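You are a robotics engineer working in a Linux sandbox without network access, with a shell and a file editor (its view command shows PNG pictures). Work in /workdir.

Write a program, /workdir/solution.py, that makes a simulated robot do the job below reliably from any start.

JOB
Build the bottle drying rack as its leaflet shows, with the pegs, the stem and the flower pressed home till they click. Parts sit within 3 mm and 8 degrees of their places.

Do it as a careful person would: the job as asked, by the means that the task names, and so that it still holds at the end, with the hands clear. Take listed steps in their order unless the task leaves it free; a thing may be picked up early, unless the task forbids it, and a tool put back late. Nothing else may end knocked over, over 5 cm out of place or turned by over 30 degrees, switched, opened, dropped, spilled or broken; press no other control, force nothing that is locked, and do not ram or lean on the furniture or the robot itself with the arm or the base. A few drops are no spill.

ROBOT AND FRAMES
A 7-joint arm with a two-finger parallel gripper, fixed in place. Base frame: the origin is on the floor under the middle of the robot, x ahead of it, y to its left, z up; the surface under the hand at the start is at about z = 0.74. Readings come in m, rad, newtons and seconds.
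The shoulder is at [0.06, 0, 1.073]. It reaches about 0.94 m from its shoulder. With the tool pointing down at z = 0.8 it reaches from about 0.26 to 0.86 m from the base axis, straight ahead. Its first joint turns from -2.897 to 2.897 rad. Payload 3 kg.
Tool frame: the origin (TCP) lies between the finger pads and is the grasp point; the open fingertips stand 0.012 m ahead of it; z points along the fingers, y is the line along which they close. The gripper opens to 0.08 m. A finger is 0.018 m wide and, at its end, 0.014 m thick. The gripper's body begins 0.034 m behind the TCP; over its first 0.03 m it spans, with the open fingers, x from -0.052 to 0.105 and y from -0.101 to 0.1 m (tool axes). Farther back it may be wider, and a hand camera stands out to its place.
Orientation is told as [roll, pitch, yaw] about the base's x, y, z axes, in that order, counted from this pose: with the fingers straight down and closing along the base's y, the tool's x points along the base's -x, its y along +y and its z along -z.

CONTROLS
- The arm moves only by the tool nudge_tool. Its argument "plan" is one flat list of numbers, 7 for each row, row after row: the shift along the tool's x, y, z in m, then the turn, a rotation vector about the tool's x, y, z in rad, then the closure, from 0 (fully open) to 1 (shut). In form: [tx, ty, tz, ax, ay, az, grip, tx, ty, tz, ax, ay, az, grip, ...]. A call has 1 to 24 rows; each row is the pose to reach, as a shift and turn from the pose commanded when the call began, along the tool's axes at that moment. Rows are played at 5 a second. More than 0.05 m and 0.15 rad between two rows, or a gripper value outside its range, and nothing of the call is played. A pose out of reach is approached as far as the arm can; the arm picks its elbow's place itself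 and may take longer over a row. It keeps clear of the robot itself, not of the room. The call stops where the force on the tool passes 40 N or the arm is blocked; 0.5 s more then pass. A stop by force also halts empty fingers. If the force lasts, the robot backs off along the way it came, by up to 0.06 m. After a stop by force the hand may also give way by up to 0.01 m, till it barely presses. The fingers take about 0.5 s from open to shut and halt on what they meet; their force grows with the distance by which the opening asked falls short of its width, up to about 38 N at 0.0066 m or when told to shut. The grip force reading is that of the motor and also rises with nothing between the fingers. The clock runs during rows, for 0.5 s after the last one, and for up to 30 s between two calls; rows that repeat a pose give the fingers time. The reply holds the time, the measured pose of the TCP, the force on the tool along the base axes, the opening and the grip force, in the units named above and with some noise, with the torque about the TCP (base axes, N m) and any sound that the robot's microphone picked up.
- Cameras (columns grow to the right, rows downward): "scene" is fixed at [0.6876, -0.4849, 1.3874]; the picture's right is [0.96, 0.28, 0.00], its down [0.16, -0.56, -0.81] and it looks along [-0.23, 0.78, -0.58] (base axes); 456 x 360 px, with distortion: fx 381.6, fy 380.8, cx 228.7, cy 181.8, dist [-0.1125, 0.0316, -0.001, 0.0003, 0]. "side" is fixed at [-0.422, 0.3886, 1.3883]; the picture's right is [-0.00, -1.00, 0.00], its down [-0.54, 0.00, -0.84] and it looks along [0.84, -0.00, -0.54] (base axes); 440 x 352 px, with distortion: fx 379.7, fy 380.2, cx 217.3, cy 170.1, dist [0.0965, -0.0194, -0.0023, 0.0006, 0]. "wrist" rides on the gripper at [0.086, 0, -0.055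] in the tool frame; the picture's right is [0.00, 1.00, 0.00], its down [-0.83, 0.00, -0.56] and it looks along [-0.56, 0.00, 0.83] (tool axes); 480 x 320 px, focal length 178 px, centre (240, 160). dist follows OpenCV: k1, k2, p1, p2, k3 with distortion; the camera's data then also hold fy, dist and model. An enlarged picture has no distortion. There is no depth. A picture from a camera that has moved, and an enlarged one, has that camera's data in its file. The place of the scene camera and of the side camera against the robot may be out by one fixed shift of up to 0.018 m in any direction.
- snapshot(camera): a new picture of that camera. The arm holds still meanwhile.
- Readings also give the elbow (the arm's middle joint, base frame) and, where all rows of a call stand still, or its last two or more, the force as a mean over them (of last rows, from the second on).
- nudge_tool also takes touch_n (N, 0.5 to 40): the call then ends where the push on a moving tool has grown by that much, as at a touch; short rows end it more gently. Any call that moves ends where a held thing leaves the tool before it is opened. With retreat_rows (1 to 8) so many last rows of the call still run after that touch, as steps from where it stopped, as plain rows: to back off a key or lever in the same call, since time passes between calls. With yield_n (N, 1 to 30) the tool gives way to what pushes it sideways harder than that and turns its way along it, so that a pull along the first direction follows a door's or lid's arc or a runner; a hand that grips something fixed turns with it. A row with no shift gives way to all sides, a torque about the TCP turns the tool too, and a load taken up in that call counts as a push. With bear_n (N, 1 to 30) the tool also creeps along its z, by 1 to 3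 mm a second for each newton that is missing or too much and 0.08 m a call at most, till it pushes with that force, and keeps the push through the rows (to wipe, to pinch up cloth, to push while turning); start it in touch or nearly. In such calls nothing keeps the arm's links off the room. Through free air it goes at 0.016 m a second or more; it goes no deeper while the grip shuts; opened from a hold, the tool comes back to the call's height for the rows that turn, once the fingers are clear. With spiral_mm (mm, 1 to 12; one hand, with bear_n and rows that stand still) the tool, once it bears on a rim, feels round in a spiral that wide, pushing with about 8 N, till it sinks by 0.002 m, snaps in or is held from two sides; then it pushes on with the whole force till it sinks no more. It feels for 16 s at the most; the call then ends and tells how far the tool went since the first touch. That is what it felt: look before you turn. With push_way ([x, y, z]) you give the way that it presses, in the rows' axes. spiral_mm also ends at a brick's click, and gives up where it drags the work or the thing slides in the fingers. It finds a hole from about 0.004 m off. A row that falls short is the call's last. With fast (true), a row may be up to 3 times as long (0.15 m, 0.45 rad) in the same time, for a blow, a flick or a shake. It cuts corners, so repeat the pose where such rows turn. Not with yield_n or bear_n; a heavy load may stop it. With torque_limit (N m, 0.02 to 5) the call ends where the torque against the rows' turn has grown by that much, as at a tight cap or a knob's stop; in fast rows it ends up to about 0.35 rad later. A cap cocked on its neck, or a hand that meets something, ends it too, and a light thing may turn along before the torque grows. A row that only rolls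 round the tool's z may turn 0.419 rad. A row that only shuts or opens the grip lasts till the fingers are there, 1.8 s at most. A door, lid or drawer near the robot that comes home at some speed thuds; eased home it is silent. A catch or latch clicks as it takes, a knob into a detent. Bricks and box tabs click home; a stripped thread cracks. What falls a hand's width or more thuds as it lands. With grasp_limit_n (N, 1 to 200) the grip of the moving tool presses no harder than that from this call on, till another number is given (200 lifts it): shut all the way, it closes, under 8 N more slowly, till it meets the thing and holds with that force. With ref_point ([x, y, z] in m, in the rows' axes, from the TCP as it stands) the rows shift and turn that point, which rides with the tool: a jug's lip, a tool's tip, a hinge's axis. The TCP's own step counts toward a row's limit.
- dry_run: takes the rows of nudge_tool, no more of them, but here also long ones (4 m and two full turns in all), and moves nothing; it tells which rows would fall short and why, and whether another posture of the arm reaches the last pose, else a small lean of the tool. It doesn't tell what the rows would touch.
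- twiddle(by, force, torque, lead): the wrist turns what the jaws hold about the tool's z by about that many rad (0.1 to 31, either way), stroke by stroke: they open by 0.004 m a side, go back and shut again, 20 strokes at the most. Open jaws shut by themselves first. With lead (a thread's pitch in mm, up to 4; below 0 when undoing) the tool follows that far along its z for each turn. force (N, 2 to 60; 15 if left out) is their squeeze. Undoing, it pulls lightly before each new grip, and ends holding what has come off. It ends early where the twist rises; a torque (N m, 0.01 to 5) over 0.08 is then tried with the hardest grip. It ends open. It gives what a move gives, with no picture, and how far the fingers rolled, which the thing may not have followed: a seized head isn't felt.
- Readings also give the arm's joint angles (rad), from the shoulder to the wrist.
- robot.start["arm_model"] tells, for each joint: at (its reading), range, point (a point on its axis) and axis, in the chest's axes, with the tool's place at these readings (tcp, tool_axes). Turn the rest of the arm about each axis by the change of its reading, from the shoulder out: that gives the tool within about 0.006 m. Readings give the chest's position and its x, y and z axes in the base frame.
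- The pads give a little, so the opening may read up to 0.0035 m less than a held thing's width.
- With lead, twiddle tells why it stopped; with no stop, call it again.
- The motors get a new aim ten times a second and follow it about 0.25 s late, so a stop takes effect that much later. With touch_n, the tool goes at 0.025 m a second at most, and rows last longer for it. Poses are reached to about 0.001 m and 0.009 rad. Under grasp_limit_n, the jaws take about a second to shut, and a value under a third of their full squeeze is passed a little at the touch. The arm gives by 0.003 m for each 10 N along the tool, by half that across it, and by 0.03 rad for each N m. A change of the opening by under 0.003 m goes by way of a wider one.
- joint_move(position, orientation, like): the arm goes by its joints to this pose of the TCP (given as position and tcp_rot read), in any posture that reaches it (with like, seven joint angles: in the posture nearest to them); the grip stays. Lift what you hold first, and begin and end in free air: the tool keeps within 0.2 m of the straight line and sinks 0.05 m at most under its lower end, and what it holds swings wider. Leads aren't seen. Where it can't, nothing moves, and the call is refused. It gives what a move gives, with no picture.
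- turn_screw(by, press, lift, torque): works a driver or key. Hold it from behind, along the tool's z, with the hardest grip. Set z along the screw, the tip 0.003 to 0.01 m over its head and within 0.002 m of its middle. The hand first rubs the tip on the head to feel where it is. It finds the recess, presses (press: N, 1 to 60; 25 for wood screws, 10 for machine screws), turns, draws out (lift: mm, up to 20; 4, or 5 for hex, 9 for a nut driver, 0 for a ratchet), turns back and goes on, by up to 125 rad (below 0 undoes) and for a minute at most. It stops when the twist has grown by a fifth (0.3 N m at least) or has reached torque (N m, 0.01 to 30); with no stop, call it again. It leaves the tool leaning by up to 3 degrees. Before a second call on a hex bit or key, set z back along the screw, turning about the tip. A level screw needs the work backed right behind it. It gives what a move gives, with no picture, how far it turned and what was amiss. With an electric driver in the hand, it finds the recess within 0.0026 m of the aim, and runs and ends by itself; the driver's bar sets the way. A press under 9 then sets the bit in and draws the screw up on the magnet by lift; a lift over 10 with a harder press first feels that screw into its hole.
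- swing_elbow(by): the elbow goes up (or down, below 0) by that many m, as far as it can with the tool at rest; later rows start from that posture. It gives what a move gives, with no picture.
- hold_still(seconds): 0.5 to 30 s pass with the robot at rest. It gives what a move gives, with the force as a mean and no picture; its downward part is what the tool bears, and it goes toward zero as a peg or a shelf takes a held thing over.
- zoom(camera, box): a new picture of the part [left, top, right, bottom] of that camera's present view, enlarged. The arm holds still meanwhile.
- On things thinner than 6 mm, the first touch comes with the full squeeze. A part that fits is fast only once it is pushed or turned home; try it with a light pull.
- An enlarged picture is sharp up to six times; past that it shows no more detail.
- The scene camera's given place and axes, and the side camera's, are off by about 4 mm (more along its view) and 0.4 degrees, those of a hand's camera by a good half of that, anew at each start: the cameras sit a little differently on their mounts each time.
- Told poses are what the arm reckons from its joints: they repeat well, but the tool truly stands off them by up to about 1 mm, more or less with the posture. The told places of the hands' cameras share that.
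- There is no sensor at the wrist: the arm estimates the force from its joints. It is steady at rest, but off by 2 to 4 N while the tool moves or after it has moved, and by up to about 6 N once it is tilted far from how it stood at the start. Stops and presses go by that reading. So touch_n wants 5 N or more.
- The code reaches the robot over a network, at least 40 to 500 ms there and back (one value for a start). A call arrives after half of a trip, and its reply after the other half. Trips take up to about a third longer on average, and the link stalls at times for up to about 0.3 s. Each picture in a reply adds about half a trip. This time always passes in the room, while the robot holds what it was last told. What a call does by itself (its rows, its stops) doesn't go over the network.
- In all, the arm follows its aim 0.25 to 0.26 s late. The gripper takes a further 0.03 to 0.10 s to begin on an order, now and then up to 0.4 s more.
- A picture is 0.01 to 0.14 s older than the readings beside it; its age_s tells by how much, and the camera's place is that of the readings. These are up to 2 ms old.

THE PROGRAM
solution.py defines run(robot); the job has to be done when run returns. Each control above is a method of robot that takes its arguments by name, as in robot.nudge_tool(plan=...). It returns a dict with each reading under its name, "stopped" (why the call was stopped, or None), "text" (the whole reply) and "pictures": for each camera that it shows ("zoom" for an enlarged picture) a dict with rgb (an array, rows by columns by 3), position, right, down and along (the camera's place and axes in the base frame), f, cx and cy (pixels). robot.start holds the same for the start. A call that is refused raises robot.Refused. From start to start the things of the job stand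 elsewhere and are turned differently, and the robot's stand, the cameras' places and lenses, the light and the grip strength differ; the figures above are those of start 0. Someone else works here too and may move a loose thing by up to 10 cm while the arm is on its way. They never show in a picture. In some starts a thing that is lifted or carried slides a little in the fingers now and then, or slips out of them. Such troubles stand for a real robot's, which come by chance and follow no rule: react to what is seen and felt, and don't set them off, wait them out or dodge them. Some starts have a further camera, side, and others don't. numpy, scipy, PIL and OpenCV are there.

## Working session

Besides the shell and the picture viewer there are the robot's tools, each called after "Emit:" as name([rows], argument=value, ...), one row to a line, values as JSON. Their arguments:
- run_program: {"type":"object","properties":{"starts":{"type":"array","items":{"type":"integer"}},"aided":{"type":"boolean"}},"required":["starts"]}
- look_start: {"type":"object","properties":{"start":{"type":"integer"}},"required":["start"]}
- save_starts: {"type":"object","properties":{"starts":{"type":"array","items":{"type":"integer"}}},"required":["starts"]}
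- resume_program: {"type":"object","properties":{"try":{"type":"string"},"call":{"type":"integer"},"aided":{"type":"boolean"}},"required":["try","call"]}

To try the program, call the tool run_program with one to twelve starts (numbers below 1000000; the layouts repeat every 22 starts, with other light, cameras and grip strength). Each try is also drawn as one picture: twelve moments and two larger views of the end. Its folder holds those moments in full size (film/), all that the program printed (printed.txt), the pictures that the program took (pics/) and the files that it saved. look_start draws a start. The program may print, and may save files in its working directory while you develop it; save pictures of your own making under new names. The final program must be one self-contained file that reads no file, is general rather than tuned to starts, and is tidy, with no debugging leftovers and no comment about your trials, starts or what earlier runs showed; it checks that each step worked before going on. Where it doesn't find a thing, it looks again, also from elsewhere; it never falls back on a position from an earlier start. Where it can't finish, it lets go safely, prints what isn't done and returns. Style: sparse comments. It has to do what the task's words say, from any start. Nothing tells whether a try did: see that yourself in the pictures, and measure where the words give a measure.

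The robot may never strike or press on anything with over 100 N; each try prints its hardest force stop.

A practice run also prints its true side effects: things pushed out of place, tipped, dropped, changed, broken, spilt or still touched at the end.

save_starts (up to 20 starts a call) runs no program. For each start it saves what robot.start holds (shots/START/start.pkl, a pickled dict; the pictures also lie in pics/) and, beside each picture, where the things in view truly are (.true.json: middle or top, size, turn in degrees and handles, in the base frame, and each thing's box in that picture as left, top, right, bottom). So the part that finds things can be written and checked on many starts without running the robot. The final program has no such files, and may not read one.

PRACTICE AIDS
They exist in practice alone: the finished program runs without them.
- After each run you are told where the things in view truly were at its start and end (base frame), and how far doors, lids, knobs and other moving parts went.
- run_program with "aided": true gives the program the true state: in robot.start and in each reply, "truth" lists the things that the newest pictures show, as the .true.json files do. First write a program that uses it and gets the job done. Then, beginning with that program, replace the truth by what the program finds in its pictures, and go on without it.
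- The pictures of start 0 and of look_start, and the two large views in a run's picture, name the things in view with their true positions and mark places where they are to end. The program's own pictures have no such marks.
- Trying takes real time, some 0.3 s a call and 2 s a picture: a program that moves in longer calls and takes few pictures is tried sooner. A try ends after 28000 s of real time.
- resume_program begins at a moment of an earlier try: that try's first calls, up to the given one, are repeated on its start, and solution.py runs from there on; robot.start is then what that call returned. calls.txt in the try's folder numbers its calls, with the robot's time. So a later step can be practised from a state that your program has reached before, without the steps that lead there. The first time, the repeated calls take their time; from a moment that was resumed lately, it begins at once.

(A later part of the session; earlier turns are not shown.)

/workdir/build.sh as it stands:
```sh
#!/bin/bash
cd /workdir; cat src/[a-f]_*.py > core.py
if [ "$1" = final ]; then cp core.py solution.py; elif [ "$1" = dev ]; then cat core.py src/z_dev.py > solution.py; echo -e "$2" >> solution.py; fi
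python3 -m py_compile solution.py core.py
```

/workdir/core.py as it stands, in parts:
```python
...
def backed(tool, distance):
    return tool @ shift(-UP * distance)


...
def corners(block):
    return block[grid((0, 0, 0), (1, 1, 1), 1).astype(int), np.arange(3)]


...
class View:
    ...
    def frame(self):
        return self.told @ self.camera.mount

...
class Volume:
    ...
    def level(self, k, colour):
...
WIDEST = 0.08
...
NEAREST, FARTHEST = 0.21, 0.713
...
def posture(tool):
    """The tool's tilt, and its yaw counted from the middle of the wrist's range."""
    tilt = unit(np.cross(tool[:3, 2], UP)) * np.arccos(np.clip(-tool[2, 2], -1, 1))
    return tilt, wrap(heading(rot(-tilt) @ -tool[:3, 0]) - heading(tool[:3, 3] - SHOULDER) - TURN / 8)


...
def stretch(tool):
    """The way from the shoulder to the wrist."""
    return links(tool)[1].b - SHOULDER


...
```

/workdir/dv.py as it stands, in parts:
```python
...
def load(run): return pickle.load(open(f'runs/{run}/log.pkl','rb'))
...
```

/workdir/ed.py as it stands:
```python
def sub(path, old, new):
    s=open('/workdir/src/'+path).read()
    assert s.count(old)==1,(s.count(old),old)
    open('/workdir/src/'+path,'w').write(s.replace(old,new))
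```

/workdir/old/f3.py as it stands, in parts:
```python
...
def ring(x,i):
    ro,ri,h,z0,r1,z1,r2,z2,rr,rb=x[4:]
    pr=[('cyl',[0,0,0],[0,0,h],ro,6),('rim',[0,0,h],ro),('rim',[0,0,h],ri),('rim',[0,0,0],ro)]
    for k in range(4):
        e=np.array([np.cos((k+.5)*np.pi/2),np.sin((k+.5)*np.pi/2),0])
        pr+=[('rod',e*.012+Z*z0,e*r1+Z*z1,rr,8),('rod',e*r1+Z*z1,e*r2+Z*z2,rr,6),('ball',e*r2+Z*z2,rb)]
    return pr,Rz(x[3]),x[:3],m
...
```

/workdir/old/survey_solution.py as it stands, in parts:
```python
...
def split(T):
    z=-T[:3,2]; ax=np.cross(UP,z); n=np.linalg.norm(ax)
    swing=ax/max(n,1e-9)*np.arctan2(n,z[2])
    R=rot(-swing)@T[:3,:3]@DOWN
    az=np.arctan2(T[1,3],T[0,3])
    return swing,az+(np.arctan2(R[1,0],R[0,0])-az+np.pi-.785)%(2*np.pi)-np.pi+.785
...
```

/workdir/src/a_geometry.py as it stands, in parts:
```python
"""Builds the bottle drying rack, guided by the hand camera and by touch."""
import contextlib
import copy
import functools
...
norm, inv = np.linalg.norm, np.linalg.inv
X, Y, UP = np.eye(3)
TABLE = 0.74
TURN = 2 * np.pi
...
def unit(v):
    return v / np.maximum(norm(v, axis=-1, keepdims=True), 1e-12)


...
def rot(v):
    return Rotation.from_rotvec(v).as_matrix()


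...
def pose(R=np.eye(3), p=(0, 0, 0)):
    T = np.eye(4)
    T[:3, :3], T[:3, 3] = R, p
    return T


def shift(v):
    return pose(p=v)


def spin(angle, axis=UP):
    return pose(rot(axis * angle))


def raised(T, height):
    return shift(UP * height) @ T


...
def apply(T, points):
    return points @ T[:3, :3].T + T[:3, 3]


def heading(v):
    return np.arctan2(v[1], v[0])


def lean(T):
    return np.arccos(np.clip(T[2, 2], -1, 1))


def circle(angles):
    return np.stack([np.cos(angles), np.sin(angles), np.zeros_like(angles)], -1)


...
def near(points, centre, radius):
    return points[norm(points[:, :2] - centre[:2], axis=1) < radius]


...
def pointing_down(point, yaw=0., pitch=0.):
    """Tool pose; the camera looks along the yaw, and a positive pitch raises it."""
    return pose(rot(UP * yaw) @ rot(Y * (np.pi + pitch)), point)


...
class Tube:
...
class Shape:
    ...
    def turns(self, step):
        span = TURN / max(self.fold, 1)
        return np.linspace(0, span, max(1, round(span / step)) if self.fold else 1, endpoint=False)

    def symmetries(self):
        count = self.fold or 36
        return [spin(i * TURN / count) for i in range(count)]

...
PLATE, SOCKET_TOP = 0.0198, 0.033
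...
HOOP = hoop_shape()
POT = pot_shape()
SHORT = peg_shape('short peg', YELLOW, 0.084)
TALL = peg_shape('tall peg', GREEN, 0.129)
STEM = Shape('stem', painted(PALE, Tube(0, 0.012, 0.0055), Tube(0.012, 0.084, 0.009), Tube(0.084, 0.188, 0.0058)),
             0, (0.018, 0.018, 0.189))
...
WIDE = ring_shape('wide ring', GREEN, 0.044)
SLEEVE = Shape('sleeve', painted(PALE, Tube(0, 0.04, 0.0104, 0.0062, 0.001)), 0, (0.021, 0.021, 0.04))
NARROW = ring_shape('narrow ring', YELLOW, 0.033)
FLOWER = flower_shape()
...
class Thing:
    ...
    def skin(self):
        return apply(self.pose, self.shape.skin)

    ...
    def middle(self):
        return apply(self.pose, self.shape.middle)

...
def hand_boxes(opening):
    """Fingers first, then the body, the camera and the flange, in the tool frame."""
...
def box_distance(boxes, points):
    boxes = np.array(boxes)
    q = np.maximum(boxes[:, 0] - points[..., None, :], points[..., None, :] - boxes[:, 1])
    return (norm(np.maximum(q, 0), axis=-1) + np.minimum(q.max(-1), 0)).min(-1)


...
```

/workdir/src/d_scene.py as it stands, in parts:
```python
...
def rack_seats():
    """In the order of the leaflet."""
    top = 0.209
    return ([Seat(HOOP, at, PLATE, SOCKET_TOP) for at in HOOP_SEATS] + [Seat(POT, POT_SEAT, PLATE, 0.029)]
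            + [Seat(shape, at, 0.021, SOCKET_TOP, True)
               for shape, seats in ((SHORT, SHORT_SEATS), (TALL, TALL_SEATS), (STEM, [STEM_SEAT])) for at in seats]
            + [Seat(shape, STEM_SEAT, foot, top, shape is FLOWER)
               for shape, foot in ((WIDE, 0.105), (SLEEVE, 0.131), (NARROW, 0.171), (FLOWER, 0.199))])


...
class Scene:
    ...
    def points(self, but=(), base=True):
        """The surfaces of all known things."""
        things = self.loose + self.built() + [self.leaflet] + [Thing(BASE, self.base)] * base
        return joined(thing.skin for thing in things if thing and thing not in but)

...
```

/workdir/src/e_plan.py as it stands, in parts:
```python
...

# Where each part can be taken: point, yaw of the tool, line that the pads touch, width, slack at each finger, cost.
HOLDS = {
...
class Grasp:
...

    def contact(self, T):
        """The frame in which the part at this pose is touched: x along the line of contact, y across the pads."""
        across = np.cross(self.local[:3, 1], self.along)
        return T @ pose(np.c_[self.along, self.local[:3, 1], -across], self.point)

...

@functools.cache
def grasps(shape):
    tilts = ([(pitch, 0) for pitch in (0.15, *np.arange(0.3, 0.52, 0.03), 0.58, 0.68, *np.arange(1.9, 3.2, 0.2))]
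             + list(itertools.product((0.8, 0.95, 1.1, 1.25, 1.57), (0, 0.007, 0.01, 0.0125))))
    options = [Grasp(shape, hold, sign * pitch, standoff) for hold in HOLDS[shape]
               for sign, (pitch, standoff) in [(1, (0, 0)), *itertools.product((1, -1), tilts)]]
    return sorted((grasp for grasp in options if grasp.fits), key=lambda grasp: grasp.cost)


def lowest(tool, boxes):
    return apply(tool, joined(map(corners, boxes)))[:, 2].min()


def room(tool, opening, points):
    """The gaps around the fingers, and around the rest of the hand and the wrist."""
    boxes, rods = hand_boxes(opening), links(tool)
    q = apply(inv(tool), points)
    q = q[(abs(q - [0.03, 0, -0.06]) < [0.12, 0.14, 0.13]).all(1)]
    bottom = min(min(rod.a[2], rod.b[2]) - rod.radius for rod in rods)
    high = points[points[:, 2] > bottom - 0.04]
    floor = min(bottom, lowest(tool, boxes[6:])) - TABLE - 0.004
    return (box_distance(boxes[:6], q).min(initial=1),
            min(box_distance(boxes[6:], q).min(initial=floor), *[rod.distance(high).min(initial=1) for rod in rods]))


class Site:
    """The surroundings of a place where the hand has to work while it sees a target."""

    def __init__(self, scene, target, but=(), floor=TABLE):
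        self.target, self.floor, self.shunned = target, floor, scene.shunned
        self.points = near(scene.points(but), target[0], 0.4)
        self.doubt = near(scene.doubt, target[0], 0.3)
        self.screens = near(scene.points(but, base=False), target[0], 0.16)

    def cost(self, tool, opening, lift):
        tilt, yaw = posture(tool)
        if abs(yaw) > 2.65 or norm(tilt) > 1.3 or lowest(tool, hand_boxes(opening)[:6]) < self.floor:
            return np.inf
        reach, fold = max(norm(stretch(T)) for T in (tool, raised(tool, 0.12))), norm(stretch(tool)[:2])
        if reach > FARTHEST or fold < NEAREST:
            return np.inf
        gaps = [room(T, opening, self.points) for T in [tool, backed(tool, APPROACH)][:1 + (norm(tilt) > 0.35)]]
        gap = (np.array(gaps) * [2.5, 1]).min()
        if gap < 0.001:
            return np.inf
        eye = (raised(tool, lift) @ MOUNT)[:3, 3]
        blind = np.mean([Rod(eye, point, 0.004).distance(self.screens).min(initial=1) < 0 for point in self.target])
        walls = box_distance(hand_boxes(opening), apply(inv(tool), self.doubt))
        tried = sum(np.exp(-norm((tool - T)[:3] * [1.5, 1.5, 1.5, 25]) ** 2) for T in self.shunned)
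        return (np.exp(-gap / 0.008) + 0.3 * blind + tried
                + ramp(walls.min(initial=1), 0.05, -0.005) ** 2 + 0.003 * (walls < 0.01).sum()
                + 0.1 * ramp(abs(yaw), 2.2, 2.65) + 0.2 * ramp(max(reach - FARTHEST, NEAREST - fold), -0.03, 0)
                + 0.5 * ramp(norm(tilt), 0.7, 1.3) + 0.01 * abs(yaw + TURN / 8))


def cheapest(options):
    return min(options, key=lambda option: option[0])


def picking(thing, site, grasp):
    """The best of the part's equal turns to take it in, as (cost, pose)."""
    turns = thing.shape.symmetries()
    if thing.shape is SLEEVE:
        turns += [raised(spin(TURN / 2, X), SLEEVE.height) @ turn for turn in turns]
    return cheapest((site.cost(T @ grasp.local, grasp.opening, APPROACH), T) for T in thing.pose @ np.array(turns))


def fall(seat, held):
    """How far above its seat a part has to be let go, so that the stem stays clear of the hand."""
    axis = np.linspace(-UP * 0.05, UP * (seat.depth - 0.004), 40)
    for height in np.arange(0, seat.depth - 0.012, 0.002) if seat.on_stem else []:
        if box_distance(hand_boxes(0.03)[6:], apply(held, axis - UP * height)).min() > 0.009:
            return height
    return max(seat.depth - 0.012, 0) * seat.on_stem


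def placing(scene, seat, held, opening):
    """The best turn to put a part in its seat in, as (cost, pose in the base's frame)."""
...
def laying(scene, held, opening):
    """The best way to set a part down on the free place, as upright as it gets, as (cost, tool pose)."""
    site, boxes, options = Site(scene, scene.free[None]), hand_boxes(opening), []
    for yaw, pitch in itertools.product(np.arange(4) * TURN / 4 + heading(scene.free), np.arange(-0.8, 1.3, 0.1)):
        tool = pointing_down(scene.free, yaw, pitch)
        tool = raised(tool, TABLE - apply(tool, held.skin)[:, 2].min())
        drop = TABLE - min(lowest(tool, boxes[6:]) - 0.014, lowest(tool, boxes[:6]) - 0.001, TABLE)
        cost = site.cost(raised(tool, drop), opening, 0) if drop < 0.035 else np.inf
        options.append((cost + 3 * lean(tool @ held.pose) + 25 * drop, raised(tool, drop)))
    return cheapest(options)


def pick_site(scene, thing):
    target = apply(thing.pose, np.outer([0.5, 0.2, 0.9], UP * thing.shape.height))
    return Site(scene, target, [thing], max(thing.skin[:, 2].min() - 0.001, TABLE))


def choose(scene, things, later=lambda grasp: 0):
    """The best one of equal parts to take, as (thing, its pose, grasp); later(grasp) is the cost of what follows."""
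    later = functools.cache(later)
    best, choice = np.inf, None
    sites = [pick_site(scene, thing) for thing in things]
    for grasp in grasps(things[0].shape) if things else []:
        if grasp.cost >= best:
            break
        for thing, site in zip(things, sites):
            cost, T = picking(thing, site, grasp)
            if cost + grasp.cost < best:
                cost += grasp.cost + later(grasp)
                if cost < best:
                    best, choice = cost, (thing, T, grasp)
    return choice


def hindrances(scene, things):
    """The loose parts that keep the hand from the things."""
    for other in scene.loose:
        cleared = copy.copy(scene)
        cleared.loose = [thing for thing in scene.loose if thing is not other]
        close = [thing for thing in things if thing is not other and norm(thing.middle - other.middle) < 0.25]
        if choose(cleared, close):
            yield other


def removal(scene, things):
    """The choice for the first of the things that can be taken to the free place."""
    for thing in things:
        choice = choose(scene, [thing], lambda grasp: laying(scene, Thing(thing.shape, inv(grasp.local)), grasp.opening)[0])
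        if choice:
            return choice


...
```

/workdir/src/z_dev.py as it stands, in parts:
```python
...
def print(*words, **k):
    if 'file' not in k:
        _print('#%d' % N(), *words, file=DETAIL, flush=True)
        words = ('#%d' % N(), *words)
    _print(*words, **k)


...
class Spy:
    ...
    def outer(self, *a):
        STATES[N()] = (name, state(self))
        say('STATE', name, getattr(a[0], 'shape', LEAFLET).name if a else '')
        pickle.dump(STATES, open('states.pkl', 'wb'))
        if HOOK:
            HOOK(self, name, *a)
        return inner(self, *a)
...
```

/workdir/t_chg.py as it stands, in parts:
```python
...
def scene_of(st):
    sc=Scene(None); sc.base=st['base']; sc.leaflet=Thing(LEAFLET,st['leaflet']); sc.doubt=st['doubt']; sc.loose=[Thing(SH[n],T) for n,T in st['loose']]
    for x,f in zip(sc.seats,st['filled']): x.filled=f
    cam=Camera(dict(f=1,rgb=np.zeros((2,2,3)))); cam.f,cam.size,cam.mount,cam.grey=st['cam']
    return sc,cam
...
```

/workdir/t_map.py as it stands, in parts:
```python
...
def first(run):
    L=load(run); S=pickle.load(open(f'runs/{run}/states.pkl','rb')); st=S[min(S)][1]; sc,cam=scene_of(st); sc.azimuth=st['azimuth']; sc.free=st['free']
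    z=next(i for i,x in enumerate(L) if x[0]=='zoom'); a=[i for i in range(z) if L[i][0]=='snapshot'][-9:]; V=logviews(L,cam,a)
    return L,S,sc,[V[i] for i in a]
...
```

```bash
cd /workdir && python3 - <<'E'
from ed import sub
import re
sub('a_geometry.py','Tube(0.012, 0.084, 0.009), Tube(0.084, 0.188, 0.0058))','Tube(0.012, 0.084, 0.0092), Tube(0.084, 0.189, 0.006))')
sub('a_geometry.py','import contextlib\n','import collections\nimport contextlib\n')
sub('d_scene.py','top = 0.209','top = 0.21')
s=open('src/e_plan.py').read()
a=s.index('# Where each part can be taken'); b=s.index('    def contact(self, T):')
s=s[:a]+'''# A place to take a part at: the tool's yaw there (None for any), the line that the pads touch, and the slack at each.
Hold = collections.namedtuple('Hold', 'point width yaw along slack cost', defaults=(0., UP, 0.005, 0.))


def shaft(width, heights, slack):
    return [Hold(UP * z, width, slack=slack - 0.002 * bool(i), cost=0.15 * i ** 0.4) for i, z in enumerate(heights)]


def bars(width, heights, at=(0, 0), cost=0.):
    return [Hold(np.r_[at, z], width, None, cost=cost) for z in heights]


def branches(ring):
    return [Hold(0.3 * rod.a + 0.7 * rod.b, 0.006, None, unit(rod.b - rod.a), cost=0.5)
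            for _, rod in ring.solids if isinstance(rod, Rod)]


STANDING = {
    HOOP: [Hold(UP * 0.073, 0.008, TURN / 4, Y, 0.009), Hold(UP * 0.052, 0.074, slack=0.003, cost=0.8)]
    + [Hold(Y * y + UP * 0.05, 0.008, slack=0.007, cost=0.9) for y in (0.033, -0.033)],
    POT: [Hold(UP * z, 0.054, slack=0.012, cost=cost) for z, cost in ((0.066, 0), (0.075, 0.1), (0.082, 0.25))],
    SHORT: shaft(0.0124, (0.065, 0.048), 0.009),
    TALL: shaft(0.0124, (0.11, 0.085), 0.009),
    STEM: shaft(0.012, (0.174, 0.148, 0.11), 0.009),
    WIDE: [Hold(UP * 0.029, 0.025, slack=0.006)]
    + [Hold(UP * 0.032, 0.025, yaw, cost=0.15) for yaw in np.arange(1, 4) * TURN / 16],
    SLEEVE: shaft(0.021, (0.034, 0.026), 0.008),
    NARROW: [Hold(UP * 0.029, 0.025), Hold(UP * 0.035, 0.073, TURN / 8, slack=0.0035, cost=0.3)]
    + [Hold(UP * 0.032, 0.025, yaw, slack=0.0045, cost=0.15) for yaw in (-0.24, 0.24)],
    FLOWER: [Hold(UP * 0.016, 0.04, side * TURN / 4, Y, 0.009) for side in (1, -1)]}
FALLEN = {
    HOOP: [Hold(UP * 0.054, 0.074, slack=0.003), Hold(UP * 0.072, 0.008, None, Y, cost=0.2)]
    + [bar for y in (0.033, -0.033) for bar in bars(0.008, (0.052, 0.035, 0.015), (0, y), 0.1)],
    POT: bars(0.054, (0.075, 0.06, 0.04, 0.02, 0.005)),
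    SHORT: bars(0.0124, (0.071, 0.058, 0.045, 0.032)),
    TALL: bars(0.0124, (0.116, 0.1, 0.083, 0.066, 0.05, 0.033)),
    STEM: bars(0.012, (0.18, 0.16, 0.14, 0.12, 0.103)) + bars(0.0184, (0.072, 0.05, 0.028), cost=0.2),
    WIDE: bars(0.025, (0.022, 0.013, 0.004)) + branches(WIDE),
    SLEEVE: bars(0.021, (0.033, 0.02)),
    NARROW: bars(0.025, (0.022, 0.013, 0.004)) + branches(NARROW),
    FLOWER: bars(0.0246, [0.005]) + [Hold(UP * 0.017, 0.04, a + TURN / 4, circle(a + TURN / 4)) for a in FLOWER.turns(1)]}
APPROACH = 0.034


class Grasp:
    """A hold with the tool's pose in the part's frame."""

    def __init__(self, hold, local, cost):
        self.point, self.width, self.along = hold.point, hold.width, hold.along
        self.local, self.cost = local, hold.cost + cost
        self.opening, self.loosened = min(self.width + 2 * hold.slack, WIDEST), min(self.width + 0.01, WIDEST)

    def fits(self, shape):
        own = apply(inv(self.local), shape.skin)
        return (box_distance(hand_boxes(self.opening), own).min() > 0.001
                and box_distance(hand_boxes(self.width + 0.006), own).min() > -0.0005)

'''+s[b:]
a=s.index('@functools.cache\ndef grasps'); b=s.index('def lowest(')
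s=s[:a]+'''@functools.cache
def grasps(shape):
    """For a standing part, the best first."""
    pitches = np.r_[0.15, np.arange(0.3, 0.52, 0.03), 0.58, 0.68, 0.8]
    options = [Grasp(hold, pointing_down(hold.point, hold.yaw, pitch), 0.6 * pitch ** 2 + 0.1 * abs(pitch))
               for hold in STANDING[shape] for pitch in np.r_[0, pitches, -pitches]]
    return sorted((grasp for grasp in options if grasp.fits(shape)), key=lambda grasp: grasp.cost)


def fallen_grasps(shape, T, floor):
    """The fingers close nearly level. Where the part lies low, only the pads' corners get at it."""
    for hold in FALLEN[shape]:
        point, along = apply(T, hold.point), T[:3, :3] @ hold.along
        if hold.yaw is None:
            ways = rot(np.outer(np.arange(24) * TURN / 24, along)) @ unit(np.cross(along, UP + 1e-6 * X))
        else:
            ways = np.outer([1, -1], T[:3, :3] @ circle(hold.yaw + TURN / 4))
        for across, pitch in itertools.product(ways[abs(ways[:, 2]) < 0.35], np.arange(-0.6, 1.3, 0.1)):
            down = unit(across * across[2] - UP)
            tool = pose(np.c_[np.cross(across, down), across, down], point) @ spin(pitch, Y)
            corner = np.array([-0.009 * np.clip(3 * tool[2, 0], -1, 1), 0, 0.012])
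            excess = floor + 0.0003 - lowest(tool, hand_boxes(hold.width + 2 * hold.slack)[:6])
            least = max(excess / -(tool[2, :3] @ corner), 0)
            for share in {least, max(least, 0.7)} if least < 0.82 else ():
                grasp = Grasp(hold, inv(T) @ tool @ shift(-share * corner), 0.4 * share ** 2 + 0.5 * abs(across[2]))
                if grasp.fits(shape):
                    yield grasp


'''+s[b:]
a=s.index('def picking('); b=s.index('def fall(')
s=s[:a]+s[b:]
a=s.index('def pick_site('); b=s.index('def hindrances(')
s=s[:a]+'''def pick_site(scene, thing):
    target = apply(thing.pose, np.outer([0.5, 0.2, 0.9], UP * thing.shape.height))
    on_base = (abs(apply(inv(scene.base), thing.skin)[:, :2]) < [0.16, 0.1]).all()
    return Site(scene, target, [thing], max(thing.skin[:, 2].min() - 0.001, TABLE + PLATE * on_base))


def offers(thing, floor):
    """Grasps, each with the part's equal poses that it may be used in."""
    poses = [thing.pose] + [thing.pose @ raised(spin(TURN / 2, X), SLEEVE.height)] * (thing.shape is SLEEVE)
    upright = min(poses, key=lean)
    if lean(upright) < 0.5:
        return [(grasp, upright @ np.array(thing.shape.symmetries())) for grasp in grasps(thing.shape)]
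    return [(grasp, [T]) for T in poses for grasp in fallen_grasps(thing.shape, T, floor)]


def choose(scene, things, later=lambda grasp: 0):
    """The best one of equal parts to take, as (thing, its pose, grasp); later(grasp) is the cost of what follows."""
    later = functools.cache(later)
    best, choice = np.inf, None
    sites = [pick_site(scene, thing) for thing in things]
    options = [(*offer, thing, site) for thing, site in zip(things, sites) for offer in offers(thing, site.floor)]
    for grasp, poses, thing, site in sorted(options, key=lambda option: option[0].cost):
        if grasp.cost >= best:
            break
        cost, T = cheapest((site.cost(T @ grasp.local, grasp.opening, APPROACH), T) for T in poses)
        if cost + grasp.cost < best:
            cost += grasp.cost + later(grasp)
            if cost < best:
                best, choice = cost, (thing, T, grasp)
    return choice


'''+s[b:]
open('src/e_plan.py','w').write(s)
sub('e_plan.py','''def room(tool, opening, points):''','''def room(tool, opening, points, floor=TABLE):''')
sub('e_plan.py','''    floor = min(bottom, lowest(tool, boxes[6:])) - TABLE - 0.004
''','''    below = min(bottom, lowest(tool, boxes[6:])) - floor - 0.003
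''')
sub('e_plan.py','.min(initial=floor)','.min(initial=below)')
sub('e_plan.py','''        self.points = near(scene.points(but), target[0], 0.4)
''','''        points = near(scene.points(but), target[0], 0.4)
        self.points = points[points[:, 2] > floor + 0.001]
''')
sub('e_plan.py','room(T, opening, self.points) for','room(T, opening, self.points, self.floor) for')
sub('e_plan.py','''    """The best way to set a part down on the free place, as upright as it gets, as (cost, tool pose)."""
    site, boxes, options = Site(scene, scene.free[None]), hand_boxes(opening), []
    for yaw, pitch in itertools.product(np.arange(4) * TURN / 4 + heading(scene.free), np.arange(-0.8, 1.3, 0.1)):
''','''    """The best way to set a part down on the free place, as (cost, tool pose).

    A slender part is laid flat where a leaning hand gets at it, any other as upright as it gets.
    """
    site, boxes, options = Site(scene, scene.free[None]), hand_boxes(opening), []
    slender = held.shape in (HOOP, SHORT, TALL, STEM)
    for yaw, pitch in itertools.product(np.arange(6) * TURN / 6 + heading(scene.free), np.arange(-0.8, 1.3, 0.1)):
''')
sub('e_plan.py','''        options.append((cost + 3 * lean(tool @ held.pose) + 25 * drop, raised(tool, drop)))
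''','''        T = tool @ held.pose
        if slender and cost < np.inf:
            again = pointing_down(apply(T, UP * held.shape.height) * [1, 1, 0] + UP * 0.76, heading(T[:3, 2]), 0.8)
            cost += min(site.cost(again, opening, 0), 3)
        options.append((cost + 3 * abs(lean(T) - slender * TURN / 4) + 25 * drop, raised(tool, drop)))
''')
E
./build.sh; cat > t_fall.py <<'E'
from t_chg import *
def case(run,n):
    S=pickle.load(open(f'runs/{run}/states.pkl','rb')); st=S[n][1]; sc,cam=scene_of(st); sc.free=st['free']; return sc
def pitch(g): return np.arccos(-g.local[2,2])*np.sign(g.local[2,0])
def plan(sc,th,seat):
    t0=time.time(); later=lambda g: placing(sc,seat,inv(g.local),g.loosened)[0]
    c=choose(sc,[th],later); kind='direct'
    if not c:
        c=removal(sc,[th]); kind='lay'; later=lambda g: laying(sc,Thing(th.shape,inv(g.local)),g.opening)[0]
    if not c: return 'NONE %.0fs'%(time.time()-t0),None
    _,T,g=c; tool=T@g.local; site=pick_site(sc,th)
    return '%s pt %s w%.3f rel %.2f tilt %.2f g %.2f pick %.2f later %.2f room %s %.0fs'%(kind,g.point.round(3),g.width,pitch(g),norm(posture(tool)[0]),g.cost,site.cost(tool,g.opening,APPROACH),later(g),np.round(room(tool,g.opening,site.points,site.floor),3),time.time()-t0),c
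if __name__=='__main__':
 for a in sys.argv[1:]:
  run,n=a.split(':'); sc=case(run,int(n))
  for th in [t for t in sc.loose if lean(t.pose)>.5]:
    seat=next(s for s in sc.seats if s.shape is th.shape and not s.filled)
    print('==',a,th.shape.name,th.middle.round(3),th.pose[:3,2].round(2),'low %.3f'%th.skin[:,2].min(),plan(sc,th,seat)[0],flush=True)
E
python3 t_fall.py 027_start56:79 027_start57:397 027_start55:553 027_start42:580
```

```text
== 027_start56:79 stem [ 0.584 -0.114  0.769] [-0.22  0.97 -0.  ] low 0.760 NONE 4s
== 027_start57:397 hoop [0.339 0.417 0.75 ] [ 0.32 -0.94 -0.1 ] low 0.740 lay pt [ 0.    -0.033  0.015] w0.008 rel 1.67 tilt 0.00 g 0.10 pick 0.09 later 0.57 room [0.068 0.02 ] 74s
== 027_start57:397 hoop [0.248 0.234 0.753] [-0.98  0.12 -0.16] low 0.739 lay pt [ 0.    -0.033  0.035] w0.008 rel 1.53 tilt 0.20 g 0.30 pick 0.85 later 1.45 room [0.007 0.002] 20s
== 027_start57:397 short peg [0.622 0.268 0.747] [-0.71  0.7  -0.04] low 0.738 lay pt [0.    0.    0.032] w0.012 rel 1.71 tilt 0.10 g 0.10 pick 0.62 later 0.92 room [0.021 0.004] 8s
== 027_start57:397 tall peg [0.594 0.185 0.753] [-0.33  0.94 -0.14] low 0.738 direct pt [0.    0.    0.083] w0.012 rel -1.11 tilt 0.65 g 0.36 pick 0.80 later 0.80 room [0.017 0.002] 12s
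== 027_start55:553 hoop [0.389 0.087 0.753] [-0.62 -0.79  0.01] low 0.738 lay pt [0.    0.    0.072] w0.008 rel -1.80 tilt 0.74 g 0.52 pick 0.64 later 0.99 room [0.004 0.007] 9s
== 027_start55:553 hoop [0.458 0.123 0.773] [-0.29  0.84 -0.46] low 0.737 direct pt [0.    0.033 0.052] w0.008 rel -0.87 tilt 1.21 g 0.21 pick 0.69 later 0.93 room [0.042 0.011] 6s
== 027_start55:553 tall peg [ 0.658 -0.094  0.747] [ 0.5   0.87 -0.03] low 0.738 NONE 2s
== 027_start42:580 flower [ 0.531 -0.054  0.774] [-0.07  0.92  0.38] low 0.758 NONE 0s
```

```bash
cd /workdir && cat > t_why.py <<'E'
from t_fall import *
from collections import Counter
def why(site,tool,opening):
    tilt,yaw=posture(tool)
    if abs(yaw)>2.65: return 'yaw'
    if norm(tilt)>1.3: return 'tilt'
    if lowest(tool,hand_boxes(opening)[:6])<site.floor: return 'floor'
    if max(norm(stretch(T)) for T in (tool,raised(tool,.12)))>FARTHEST: return 'far'
    if norm(stretch(tool)[:2])<NEAREST: return 'near'
    g=np.array([room(T,opening,site.points,site.floor) for T in [tool,backed(tool,APPROACH)]]).min(0)
    if g[0]<.0004: return 'finger%d'%(g[0]*1e3)
    if g[1]<.001:
        if room(tool,opening,site.points[:0],site.floor)[1]<.001: return 'bodyfloor'
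        q=apply(inv(tool),site.points); d=[box_distance([b],q).min(initial=1) for b in hand_boxes(opening)[6:]]
        return 'body%d'%np.argmin(d) if min(d)<.001 else 'arm/backed'
    return 'ok'
if __name__=='__main__':
 for a in sys.argv[1:]:
  run,n=a.split(':'); sc=case(run,int(n))
  for th in [t for t in sc.loose if lean(t.pose)>.5]:
    seat=next(s for s in sc.seats if s.shape is th.shape and not s.filled); site=pick_site(sc,th); t0=time.time()
    print('==',a,th.shape.name,th.middle.round(3),th.pose[:3,2].round(2),'low %.3f'%th.skin[:,2].min(),site.floor)
    O=offers(th,site.floor); W=[why(site,P[0]@g.local,g.opening) for g,P in O]
    print('   all',Counter(W).most_common(9))
    D=[(g,w) for (g,P),w in zip(O,W) if abs(pitch(g))<1.3]
    print('   steep',Counter(w for g,w in D).most_common(9))
    for g,w in sorted([x for x in D if x[1]=='ok'],key=lambda x:abs(pitch(x[0])))[:3]:
        home=sc.base@seat.local; ps=Site(sc,home[None,:3,3])
        print('   ',g.point,'p %.2f'%pitch(g),Counter(why(ps,home@t@g.local,g.loosened) for t in th.shape.symmetries()).most_common(6))
E
python3 t_why.py 027_start56:79 027_start57:397 027_start55:553 027_start42:580
```

```text
== 027_start56:79 stem [ 0.584 -0.114  0.769] [-0.22  0.97 -0.  ] low 0.760 0.7598
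   all [('finger-5', 153), ('finger-4', 92), ('finger-6', 70), ('finger-7', 44), ('finger-3', 31), ('finger-2', 30), ('finger0', 15), ('finger-1', 13)]
   steep [('finger-5', 60), ('finger-4', 38), ('finger-6', 21), ('finger-2', 12), ('finger-7', 7), ('finger0', 6), ('finger-3', 5)]
== 027_start57:397 hoop [0.339 0.417 0.75 ] [ 0.32 -0.94 -0.1 ] low 0.740 0.74
   all [('yaw', 381), ('ok', 184), ('bodyfloor', 120), ('body3', 75), ('body1', 40), ('body4', 17), ('body0', 8), ('finger-3', 3), ('finger-4', 3)]
   steep [('yaw', 174), ('bodyfloor', 41), ('body3', 17), ('body4', 11)]
== 027_start57:397 hoop [0.248 0.234 0.753] [-0.98  0.12 -0.16] low 0.739 0.74
   all [('near', 341), ('finger-1', 72), ('finger0', 63), ('finger-3', 63), ('finger-4', 55), ('finger-5', 51), ('finger-2', 44), ('yaw', 31), ('ok', 28)]
   steep [('near', 165), ('finger-1', 12), ('finger-2', 10), ('finger-7', 4), ('finger-6', 3), ('finger0', 3), ('finger-5', 2), ('finger-3', 2)]
== 027_start57:397 short peg [0.622 0.268 0.747] [-0.71  0.7  -0.04] low 0.738 0.74
   all [('body0', 125), ('bodyfloor', 62), ('body1', 36), ('body4', 25), ('ok', 10), ('body3', 7), ('arm/backed', 5), ('finger-3', 3), ('finger-1', 2)]
   steep [('bodyfloor', 35), ('body1', 32), ('body0', 13), ('body3', 4), ('finger-3', 3), ('finger-1', 2), ('finger-5', 2), ('finger-4', 1)]
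== 027_start57:397 tall peg [0.594 0.185 0.753] [-0.33  0.94 -0.14] low 0.738 0.74
   all [('ok', 272), ('body1', 212), ('bodyfloor', 134), ('body4', 113), ('body3', 23), ('arm/backed', 20), ('finger0', 6), ('finger-1', 2), ('finger-5', 1)]
   steep [('bodyfloor', 84), ('body1', 42), ('ok', 41), ('body4', 12), ('arm/backed', 6), ('body3', 4), ('finger0', 2), ('finger-1', 2), ('finger-5', 1)]
    [0.    0.    0.033] p -0.91 [('bodyfloor', 22), ('yaw', 6), ('finger-6', 3), ('finger-2', 2), ('finger-1', 1), ('finger0', 1)]
    [0.   0.   0.05] p -0.91 [('body4', 10), ('body3', 9), ('yaw', 6), ('finger-5', 3), ('finger-2', 2), ('body0', 2)]
    [0.    0.    0.033] p -0.91 [('bodyfloor', 24), ('yaw', 6), ('finger-5', 4), ('finger-6', 2)]
== 027_start55:553 hoop [0.389 0.087 0.753] [-0.62 -0.79  0.01] low 0.738 0.74
   all [('yaw', 254), ('near', 103), ('finger-6', 77), ('finger-5', 46), ('finger-7', 41), ('finger-4', 36), ('body2', 28), ('finger-3', 26), ('finger-1', 25)]
   steep [('yaw', 126), ('near', 30), ('finger-6', 17), ('finger-7', 12), ('finger-5', 10), ('finger-4', 1), ('finger-1', 1)]
== 027_start55:553 hoop [0.458 0.123 0.773] [-0.29  0.84 -0.46] low 0.737 0.74
   all [('ok', 510), ('body1', 87), ('finger-7', 50), ('finger-6', 27), ('finger-5', 26), ('yaw', 16), ('bodyfloor', 8), ('finger-4', 7), ('body4', 4)]
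   steep [('ok', 90), ('bodyfloor', 2)]
    [0.    0.033 0.052] p -0.85 [('finger-5', 1), ('finger0', 1)]
    [0.    0.033 0.052] p -0.85 [('finger-5', 1), ('body4', 1)]
    [0.    0.033 0.035] p -0.85 [('finger-6', 1), ('bodyfloor', 1)]
== 027_start55:553 tall peg [ 0.658 -0.094  0.747] [ 0.5   0.87 -0.03] low 0.738 0.74
   all [('yaw', 181), ('body1', 60), ('body0', 36), ('finger-6', 22), ('finger-4', 20), ('finger-3', 16), ('bodyfloor', 14), ('finger-5', 11), ('finger-7', 3)]
   steep [('yaw', 46), ('body1', 39), ('finger-4', 15), ('finger-6', 14), ('finger-3', 9), ('finger-5', 5), ('finger-7', 3), ('finger-2', 3), ('finger-1', 1)]
== 027_start42:580 flower [ 0.531 -0.054  0.774] [-0.07  0.92  0.38] low 0.758 0.7598
   all []
   steep []
```

```bash
cd /workdir && python3 - <<'E'
from ed import sub
sub('e_plan.py','''    FLOWER: bars(0.0246, [0.005]) + [Hold(UP * 0.017, 0.04, a + TURN / 4, circle(a + TURN / 4)) for a in FLOWER.turns(1)]}''',
'''    FLOWER: bars(0.0246, [0.003]) + [Hold(UP * 0.017, 0.04, a, circle(a)) for a in (np.arange(5) + 1.25) * TURN / 5]}''')
s=open('src/e_plan.py').read()
a=s.index('    site, boxes, options = Site(scene, scene.free[None])'); b=s.index('def pick_site')
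s=s[:a]+'''    site, boxes, options = Site(scene, scene.free[None]), hand_boxes(opening), []
    slender = held.shape in (HOOP, SHORT, TALL, STEM)
    for pitch in np.arange(-0.8, 1.3, 0.1):
        tool = pointing_down(0, 0, pitch)
        tool = raised(tool, TABLE - apply(tool, held.skin)[:, 2].min())
        drop = TABLE - min(lowest(tool, boxes[6:]) - 0.014, lowest(tool, boxes[:6]) - 0.001, TABLE)
        if drop < 0.035:
            options.append((3 * abs(lean(tool @ held.pose) - slender * TURN / 4) + 25 * drop, raised(tool, drop)))
    best = np.inf, None
    for (cost, tool), yaw in itertools.product(sorted(options, key=lambda option: option[0]), np.arange(6) * TURN / 6):
        if cost < best[0]:
            tool = shift(scene.free) @ spin(yaw + heading(scene.free)) @ tool
            top = apply(tool @ held.pose, UP * held.shape.height)
            again = pointing_down([*top[:2], TABLE + 0.02], heading(top - tool[:3, 3] + (tool @ held.pose)[:3, 2]), 0.75)
            cost += site.cost(tool, opening, 0) + slender * min(site.cost(again, opening, 0), 3)
            best = cheapest([best, (cost, tool)])
    return best


'''+s[b:]
s=s.replace('''            top = apply(tool @ held.pose, UP * held.shape.height)
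            again = pointing_down([*top[:2], TABLE + 0.02], heading(top - tool[:3, 3] + (tool @ held.pose)[:3, 2]), 0.75)
''','''            T = tool @ held.pose
            again = pointing_down([*apply(T, UP * held.shape.height)[:2], TABLE + 0.02], heading(T[:3, 2]), 0.75)
''')
open('src/e_plan.py','w').write(s)
E
./build.sh; python3 t_fall.py 027_start57:397 027_start42:580; cat > t_top.py <<'E'
from t_fall import *
def top(sc,th,tool=None,opening=.03,S=1600):
    im=np.full((600,600,3),255,np.uint8); c=th.middle
    def px(P): return np.round(np.c_[-(P[:,1]-c[1]),-(P[:,0]-c[0])]*S+300).astype(int)
    P=sc.points([th]); P=P[np.argsort(P[:,2])]
    for u,z in zip(px(P),P[:,2]): cv2.circle(im,tuple(u.tolist()),2,cv2.applyColorMap(np.uint8([[np.clip((z-.74)/.15*255,0,255)]]),cv2.COLORMAP_JET)[0,0].tolist(),-1)
    for u in px(th.skin): cv2.circle(im,tuple(u.tolist()),2,(0,0,0),-1)
    if tool is not None:
        for b in hand_boxes(opening): cv2.polylines(im,[cv2.convexHull(np.int32(px(apply(tool,corners(b)))))],True,(200,0,200))
    return im
if __name__=='__main__':
  ims=[]
  for a in sys.argv[1:]:
    run,n,name=a.split(':'); sc=case(run,int(n)); ims+=[top(sc,th) for th in sc.loose if lean(th.pose)>.5 and th.shape.name.startswith(name)]
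  cv2.imwrite('v/a.png',np.hstack(ims))
E
python3 t_top.py 027_start56:79:stem 027_start55:553:tall 027_start42:580:flo
```

```text
== 027_start57:397 hoop [0.339 0.417 0.75 ] [ 0.32 -0.94 -0.1 ] low 0.740 lay pt [ 0.    -0.033  0.015] w0.008 rel 2.47 tilt 0.80 g 0.30 pick 0.21 later 3.45 room [0.07  0.017] 85s
== 027_start57:397 hoop [0.248 0.234 0.753] [-0.98  0.12 -0.16] low 0.739 lay pt [0.    0.    0.072] w0.008 rel 1.74 tilt 0.10 g 0.29 pick 0.48 later 3.57 room [0.018 0.01 ] 22s
== 027_start57:397 short peg [0.622 0.268 0.747] [-0.71  0.7  -0.04] low 0.738 lay pt [0.    0.    0.032] w0.012 rel 1.91 tilt 0.30 g 0.12 pick 0.31 later 5.03 room [0.02 0.01] 8s
== 027_start57:397 tall peg [0.594 0.185 0.753] [-0.33  0.94 -0.14] low 0.738 direct pt [0.    0.    0.083] w0.012 rel -1.11 tilt 0.65 g 0.36 pick 0.80 later 0.80 room [0.017 0.002] 12s
== 027_start42:580 flower [ 0.531 -0.054  0.774] [-0.07  0.92  0.38] low 0.758 NONE 1s
```

View /workdir/v/a.png

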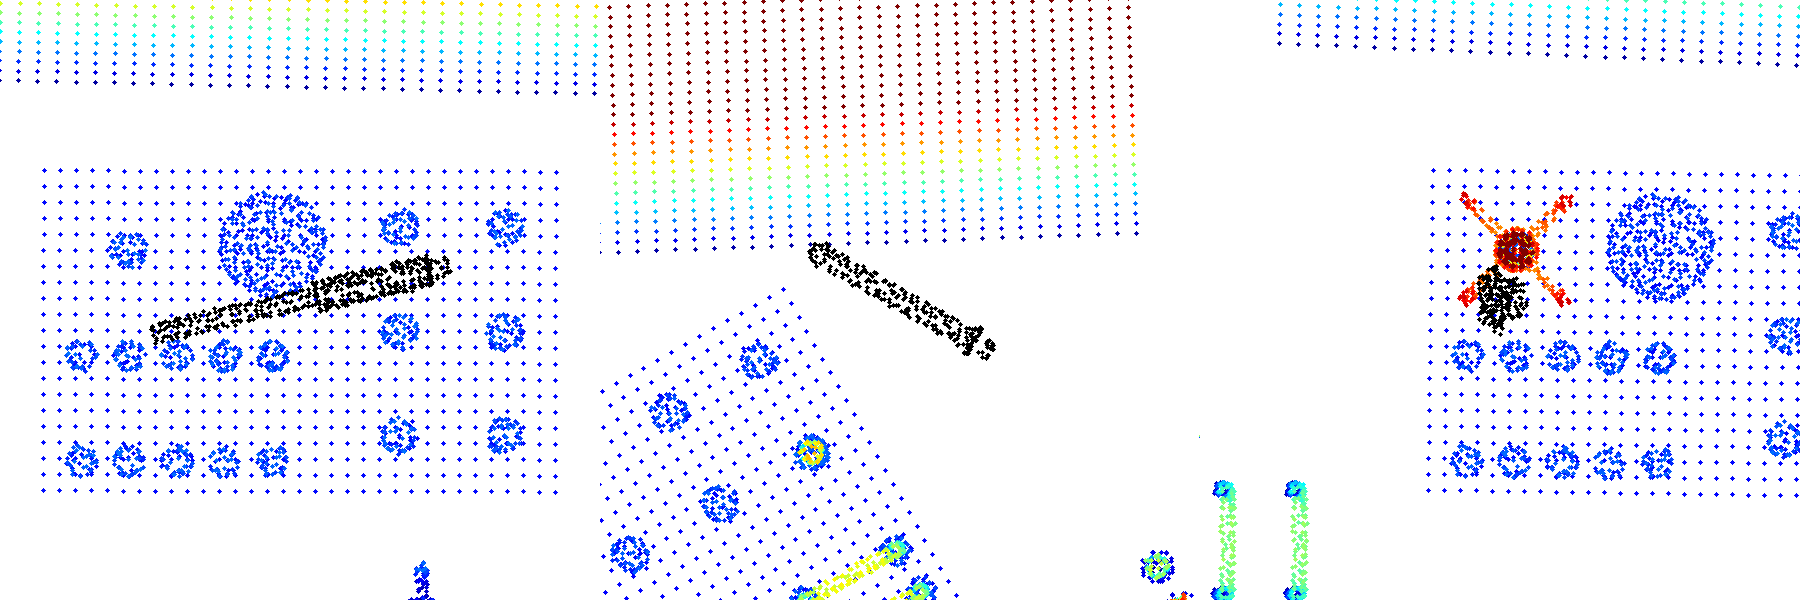

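```bash
cd /workdir && python3 - <<'E'
from t_why import *
for run,n in (('027_start57',397),('027_start55',553),('027_start42',580),('028_start77',200)):
    S=pickle.load(open(f'runs/{run}/states.pkl','rb')); n=min(S,key=lambda k:abs(k-n)); sc=case(run,n); site=Site(sc,sc.free[None])
    print(run,sc.free,[(why(site,t,.02),round(float(site.cost(t,.02,0)),2)) for t in [pointing_down(sc.free+UP*.76+circle(a)*.03,a,.75) for a in heading(sc.free)+np.arange(12)*TURN/12]])
E
```

```text
027_start57 [0.6145 0.0322 0.74  ] [('far', inf), ('far', inf), ('far', inf), ('far', inf), ('far', inf), ('far', inf), ('far', inf), ('yaw', inf), ('yaw', inf), ('far', inf), ('far', inf), ('far', inf)]
027_start55 [0.5053 0.3032 0.7392] [('far', inf), ('far', inf), ('far', inf), ('far', inf), ('far', inf), ('far', inf), ('ok', 0.25), ('yaw', inf), ('yaw', inf), ('far', inf), ('far', inf), ('far', inf)]
027_start42 [0.5301 0.2193 0.74  ] [('far', inf), ('far', inf), ('far', inf), ('far', inf), ('far', inf), ('far', inf), ('ok', 0.2), ('yaw', inf), ('yaw', inf), ('far', inf), ('far', inf), ('far', inf)]
028_start77 [0.5192 0.3056 0.74  ] [('far', inf), ('far', inf), ('far', inf), ('far', inf), ('far', inf), ('far', inf), ('ok', 0.29), ('yaw', inf), ('yaw', inf), ('far', inf), ('far', inf), ('far', inf)]
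```

```bash
cd /workdir && python3 - <<'E'
from ed import sub
sub('e_plan.py','tool = shift(scene.free) @ spin(','tool = shift(scene.free * [1, 1, 0]) @ spin(')
sub('e_plan.py','''    SHORT: bars(0.0124, (0.071, 0.058, 0.045, 0.032)),
    TALL: bars(0.0124, (0.116, 0.1, 0.083, 0.066, 0.05, 0.033)),
    STEM: bars(0.012, (0.18, 0.16, 0.14, 0.12, 0.103)) + bars(0.0184, (0.072, 0.05, 0.028), cost=0.2),
''','''    SHORT: bars(0.0124, np.arange(0.076, 0.025, -0.012)),
    TALL: bars(0.0124, np.arange(0.121, 0.025, -0.013)),
    STEM: bars(0.012, np.arange(0.182, 0.095, -0.014)) + bars(0.0184, np.arange(0.076, 0.015, -0.01), cost=0.2),
''')
E
./build.sh; python3 t_fall.py 027_start57:397 027_start56:79
cat > t_rand.py <<'E'
from t_top import *
from collections import Counter
# random resting poses in recorded scenes
def rest(shape,r):
    k=r.uniform()
    if shape in (HOOP,): R=spin(TURN/4*r.choice([-1,1]),Y)
    elif shape in (SHORT,TALL): R=spin(TURN/4+0.0025/(shape.height-.02),Y)
    elif shape is STEM: R=spin(TURN/4+.03,Y)
    elif shape in (POT,SLEEVE): R=spin(TURN/4,Y)
    elif shape in (WIDE,NARROW): R=spin(1.05,Y) if k<.5 else spin(np.pi,Y)
    else: R=spin(1.19,Y)@spin(np.pi) if k<.5 else spin(np.pi-.28,Y)
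    return spin(r.uniform(0,TURN))@R
def scene_at(run,i):
    S=pickle.load(open(f'runs/{run}/states.pkl','rb')); n=[k for k in sorted(S) if S[k][0]=='install' and sum(S[k][1]['filled'])==i][0]
    return case(run,n),S[n][1]
if __name__=='__main__':
  r=np.random.default_rng(int(sys.argv[1])); runs=['028_start%d'%s for s in (77,78,79,84,86,87)]+['026_start%d'%s for s in (29,36,37,38,39,41)]; C=Counter()
  for it in range(int(sys.argv[2])):
    i=r.choice(eval(sys.argv[3])) if len(sys.argv)>3 else r.integers(17); run=r.choice(runs); sc,st=scene_at(run,i); seat=sc.seats[i]; shape=seat.shape
    a,b=st['held'][3][:3,3],(sc.base@seat.local)[:3,3]; others=sc.points(); tree=cKDTree(others[others[:,2]>.762])
    for _ in range(200):
        T=rest(shape,r); p=a+(b-a)*r.uniform()+r.normal(size=3)*.04; T=shift(p-apply(T,shape.middle))@T; sk=apply(T,shape.skin)
        on=(abs(apply(inv(sc.base),sk)[:,:2])<[.16,.1]).all(1)
        if on.any() and not on.all(): continue
        T=raised(T,TABLE+PLATE*on.all()+.002*r.uniform(0,2)*(not on.all())-sk[:,2].min()); th=Thing(shape,T)
        if tree.query(th.skin)[0].min()>.003: break
    sc.loose.append(th); txt,c=plan(sc,th,seat); res=txt.split()[0]
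    if res=='lay':
        _,T,g=c; sc.loose.remove(th); held=Thing(shape,inv(g.local)); tool=laying(sc,held,g.opening)[1]; T=tool@held.pose; l=lean(T)
        if shape in (HOOP,SHORT,TALL,STEM):
            T=raised(T,TABLE+.003-apply(T,shape.skin)[:,2].min()); th=Thing(shape,T); sc.loose.append(th); t2=plan(sc,th,seat)[0]; txt+='\n        then '+t2; res+='+'+t2.split()[0]
        else: txt+=' -> lean %.0f'%np.degrees(l)
    C[shape.name,res]+=1; print(it,run,i,shape.name,'base' if on.all() else 'table','lean %.0f'%np.degrees(lean(th.pose)),txt,flush=True)
  print(sorted(C.items()))
E
(timeout 560 python3 t_rand.py 1 40 "range(5)" > v/r1.txt 2>&1 & timeout 560 python3 t_rand.py 2 60 "range(5,17)" > v/r2.txt 2>&1; wait); cut -c1-170 v/r1.txt v/r2.txt
```

```text
== 027_start57:397 hoop [0.339 0.417 0.75 ] [ 0.32 -0.94 -0.1 ] low 0.740 lay pt [ 0.    -0.033  0.015] w0.008 rel 1.67 tilt 0.00 g 0.10 pick 0.09 later 0.62 room [0.068 0.02 ] 77s
== 027_start57:397 hoop [0.248 0.234 0.753] [-0.98  0.12 -0.16] low 0.739 lay pt [ 0.    -0.033  0.035] w0.008 rel 1.53 tilt 0.20 g 0.30 pick 0.85 later 1.26 room [0.007 0.002] 27s
== 027_start57:397 short peg [0.622 0.268 0.747] [-0.71  0.7  -0.04] low 0.738 lay pt [0.    0.    0.028] w0.012 rel 1.71 tilt 0.10 g 0.10 pick 0.52 later 0.78 room [0.023 0.005] 9s
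== 027_start57:397 tall peg [0.594 0.185 0.753] [-0.33  0.94 -0.14] low 0.738 direct pt [0.    0.    0.082] w0.012 rel -1.11 tilt 0.65 g 0.36 pick 0.73 later 0.85 room [0.017 0.003] 15s
== 027_start56:79 stem [ 0.584 -0.114  0.769] [-0.22  0.97 -0.  ] low 0.760 direct pt [0.    0.    0.066] w0.018 rel -0.88 tilt 0.70 g 0.40 pick 0.60 later 0.19 room [0.002 0.009] 4s
Still running in the background as job /tmp/bash_jobs.1000/02c219a46686 (pid 8454).
```

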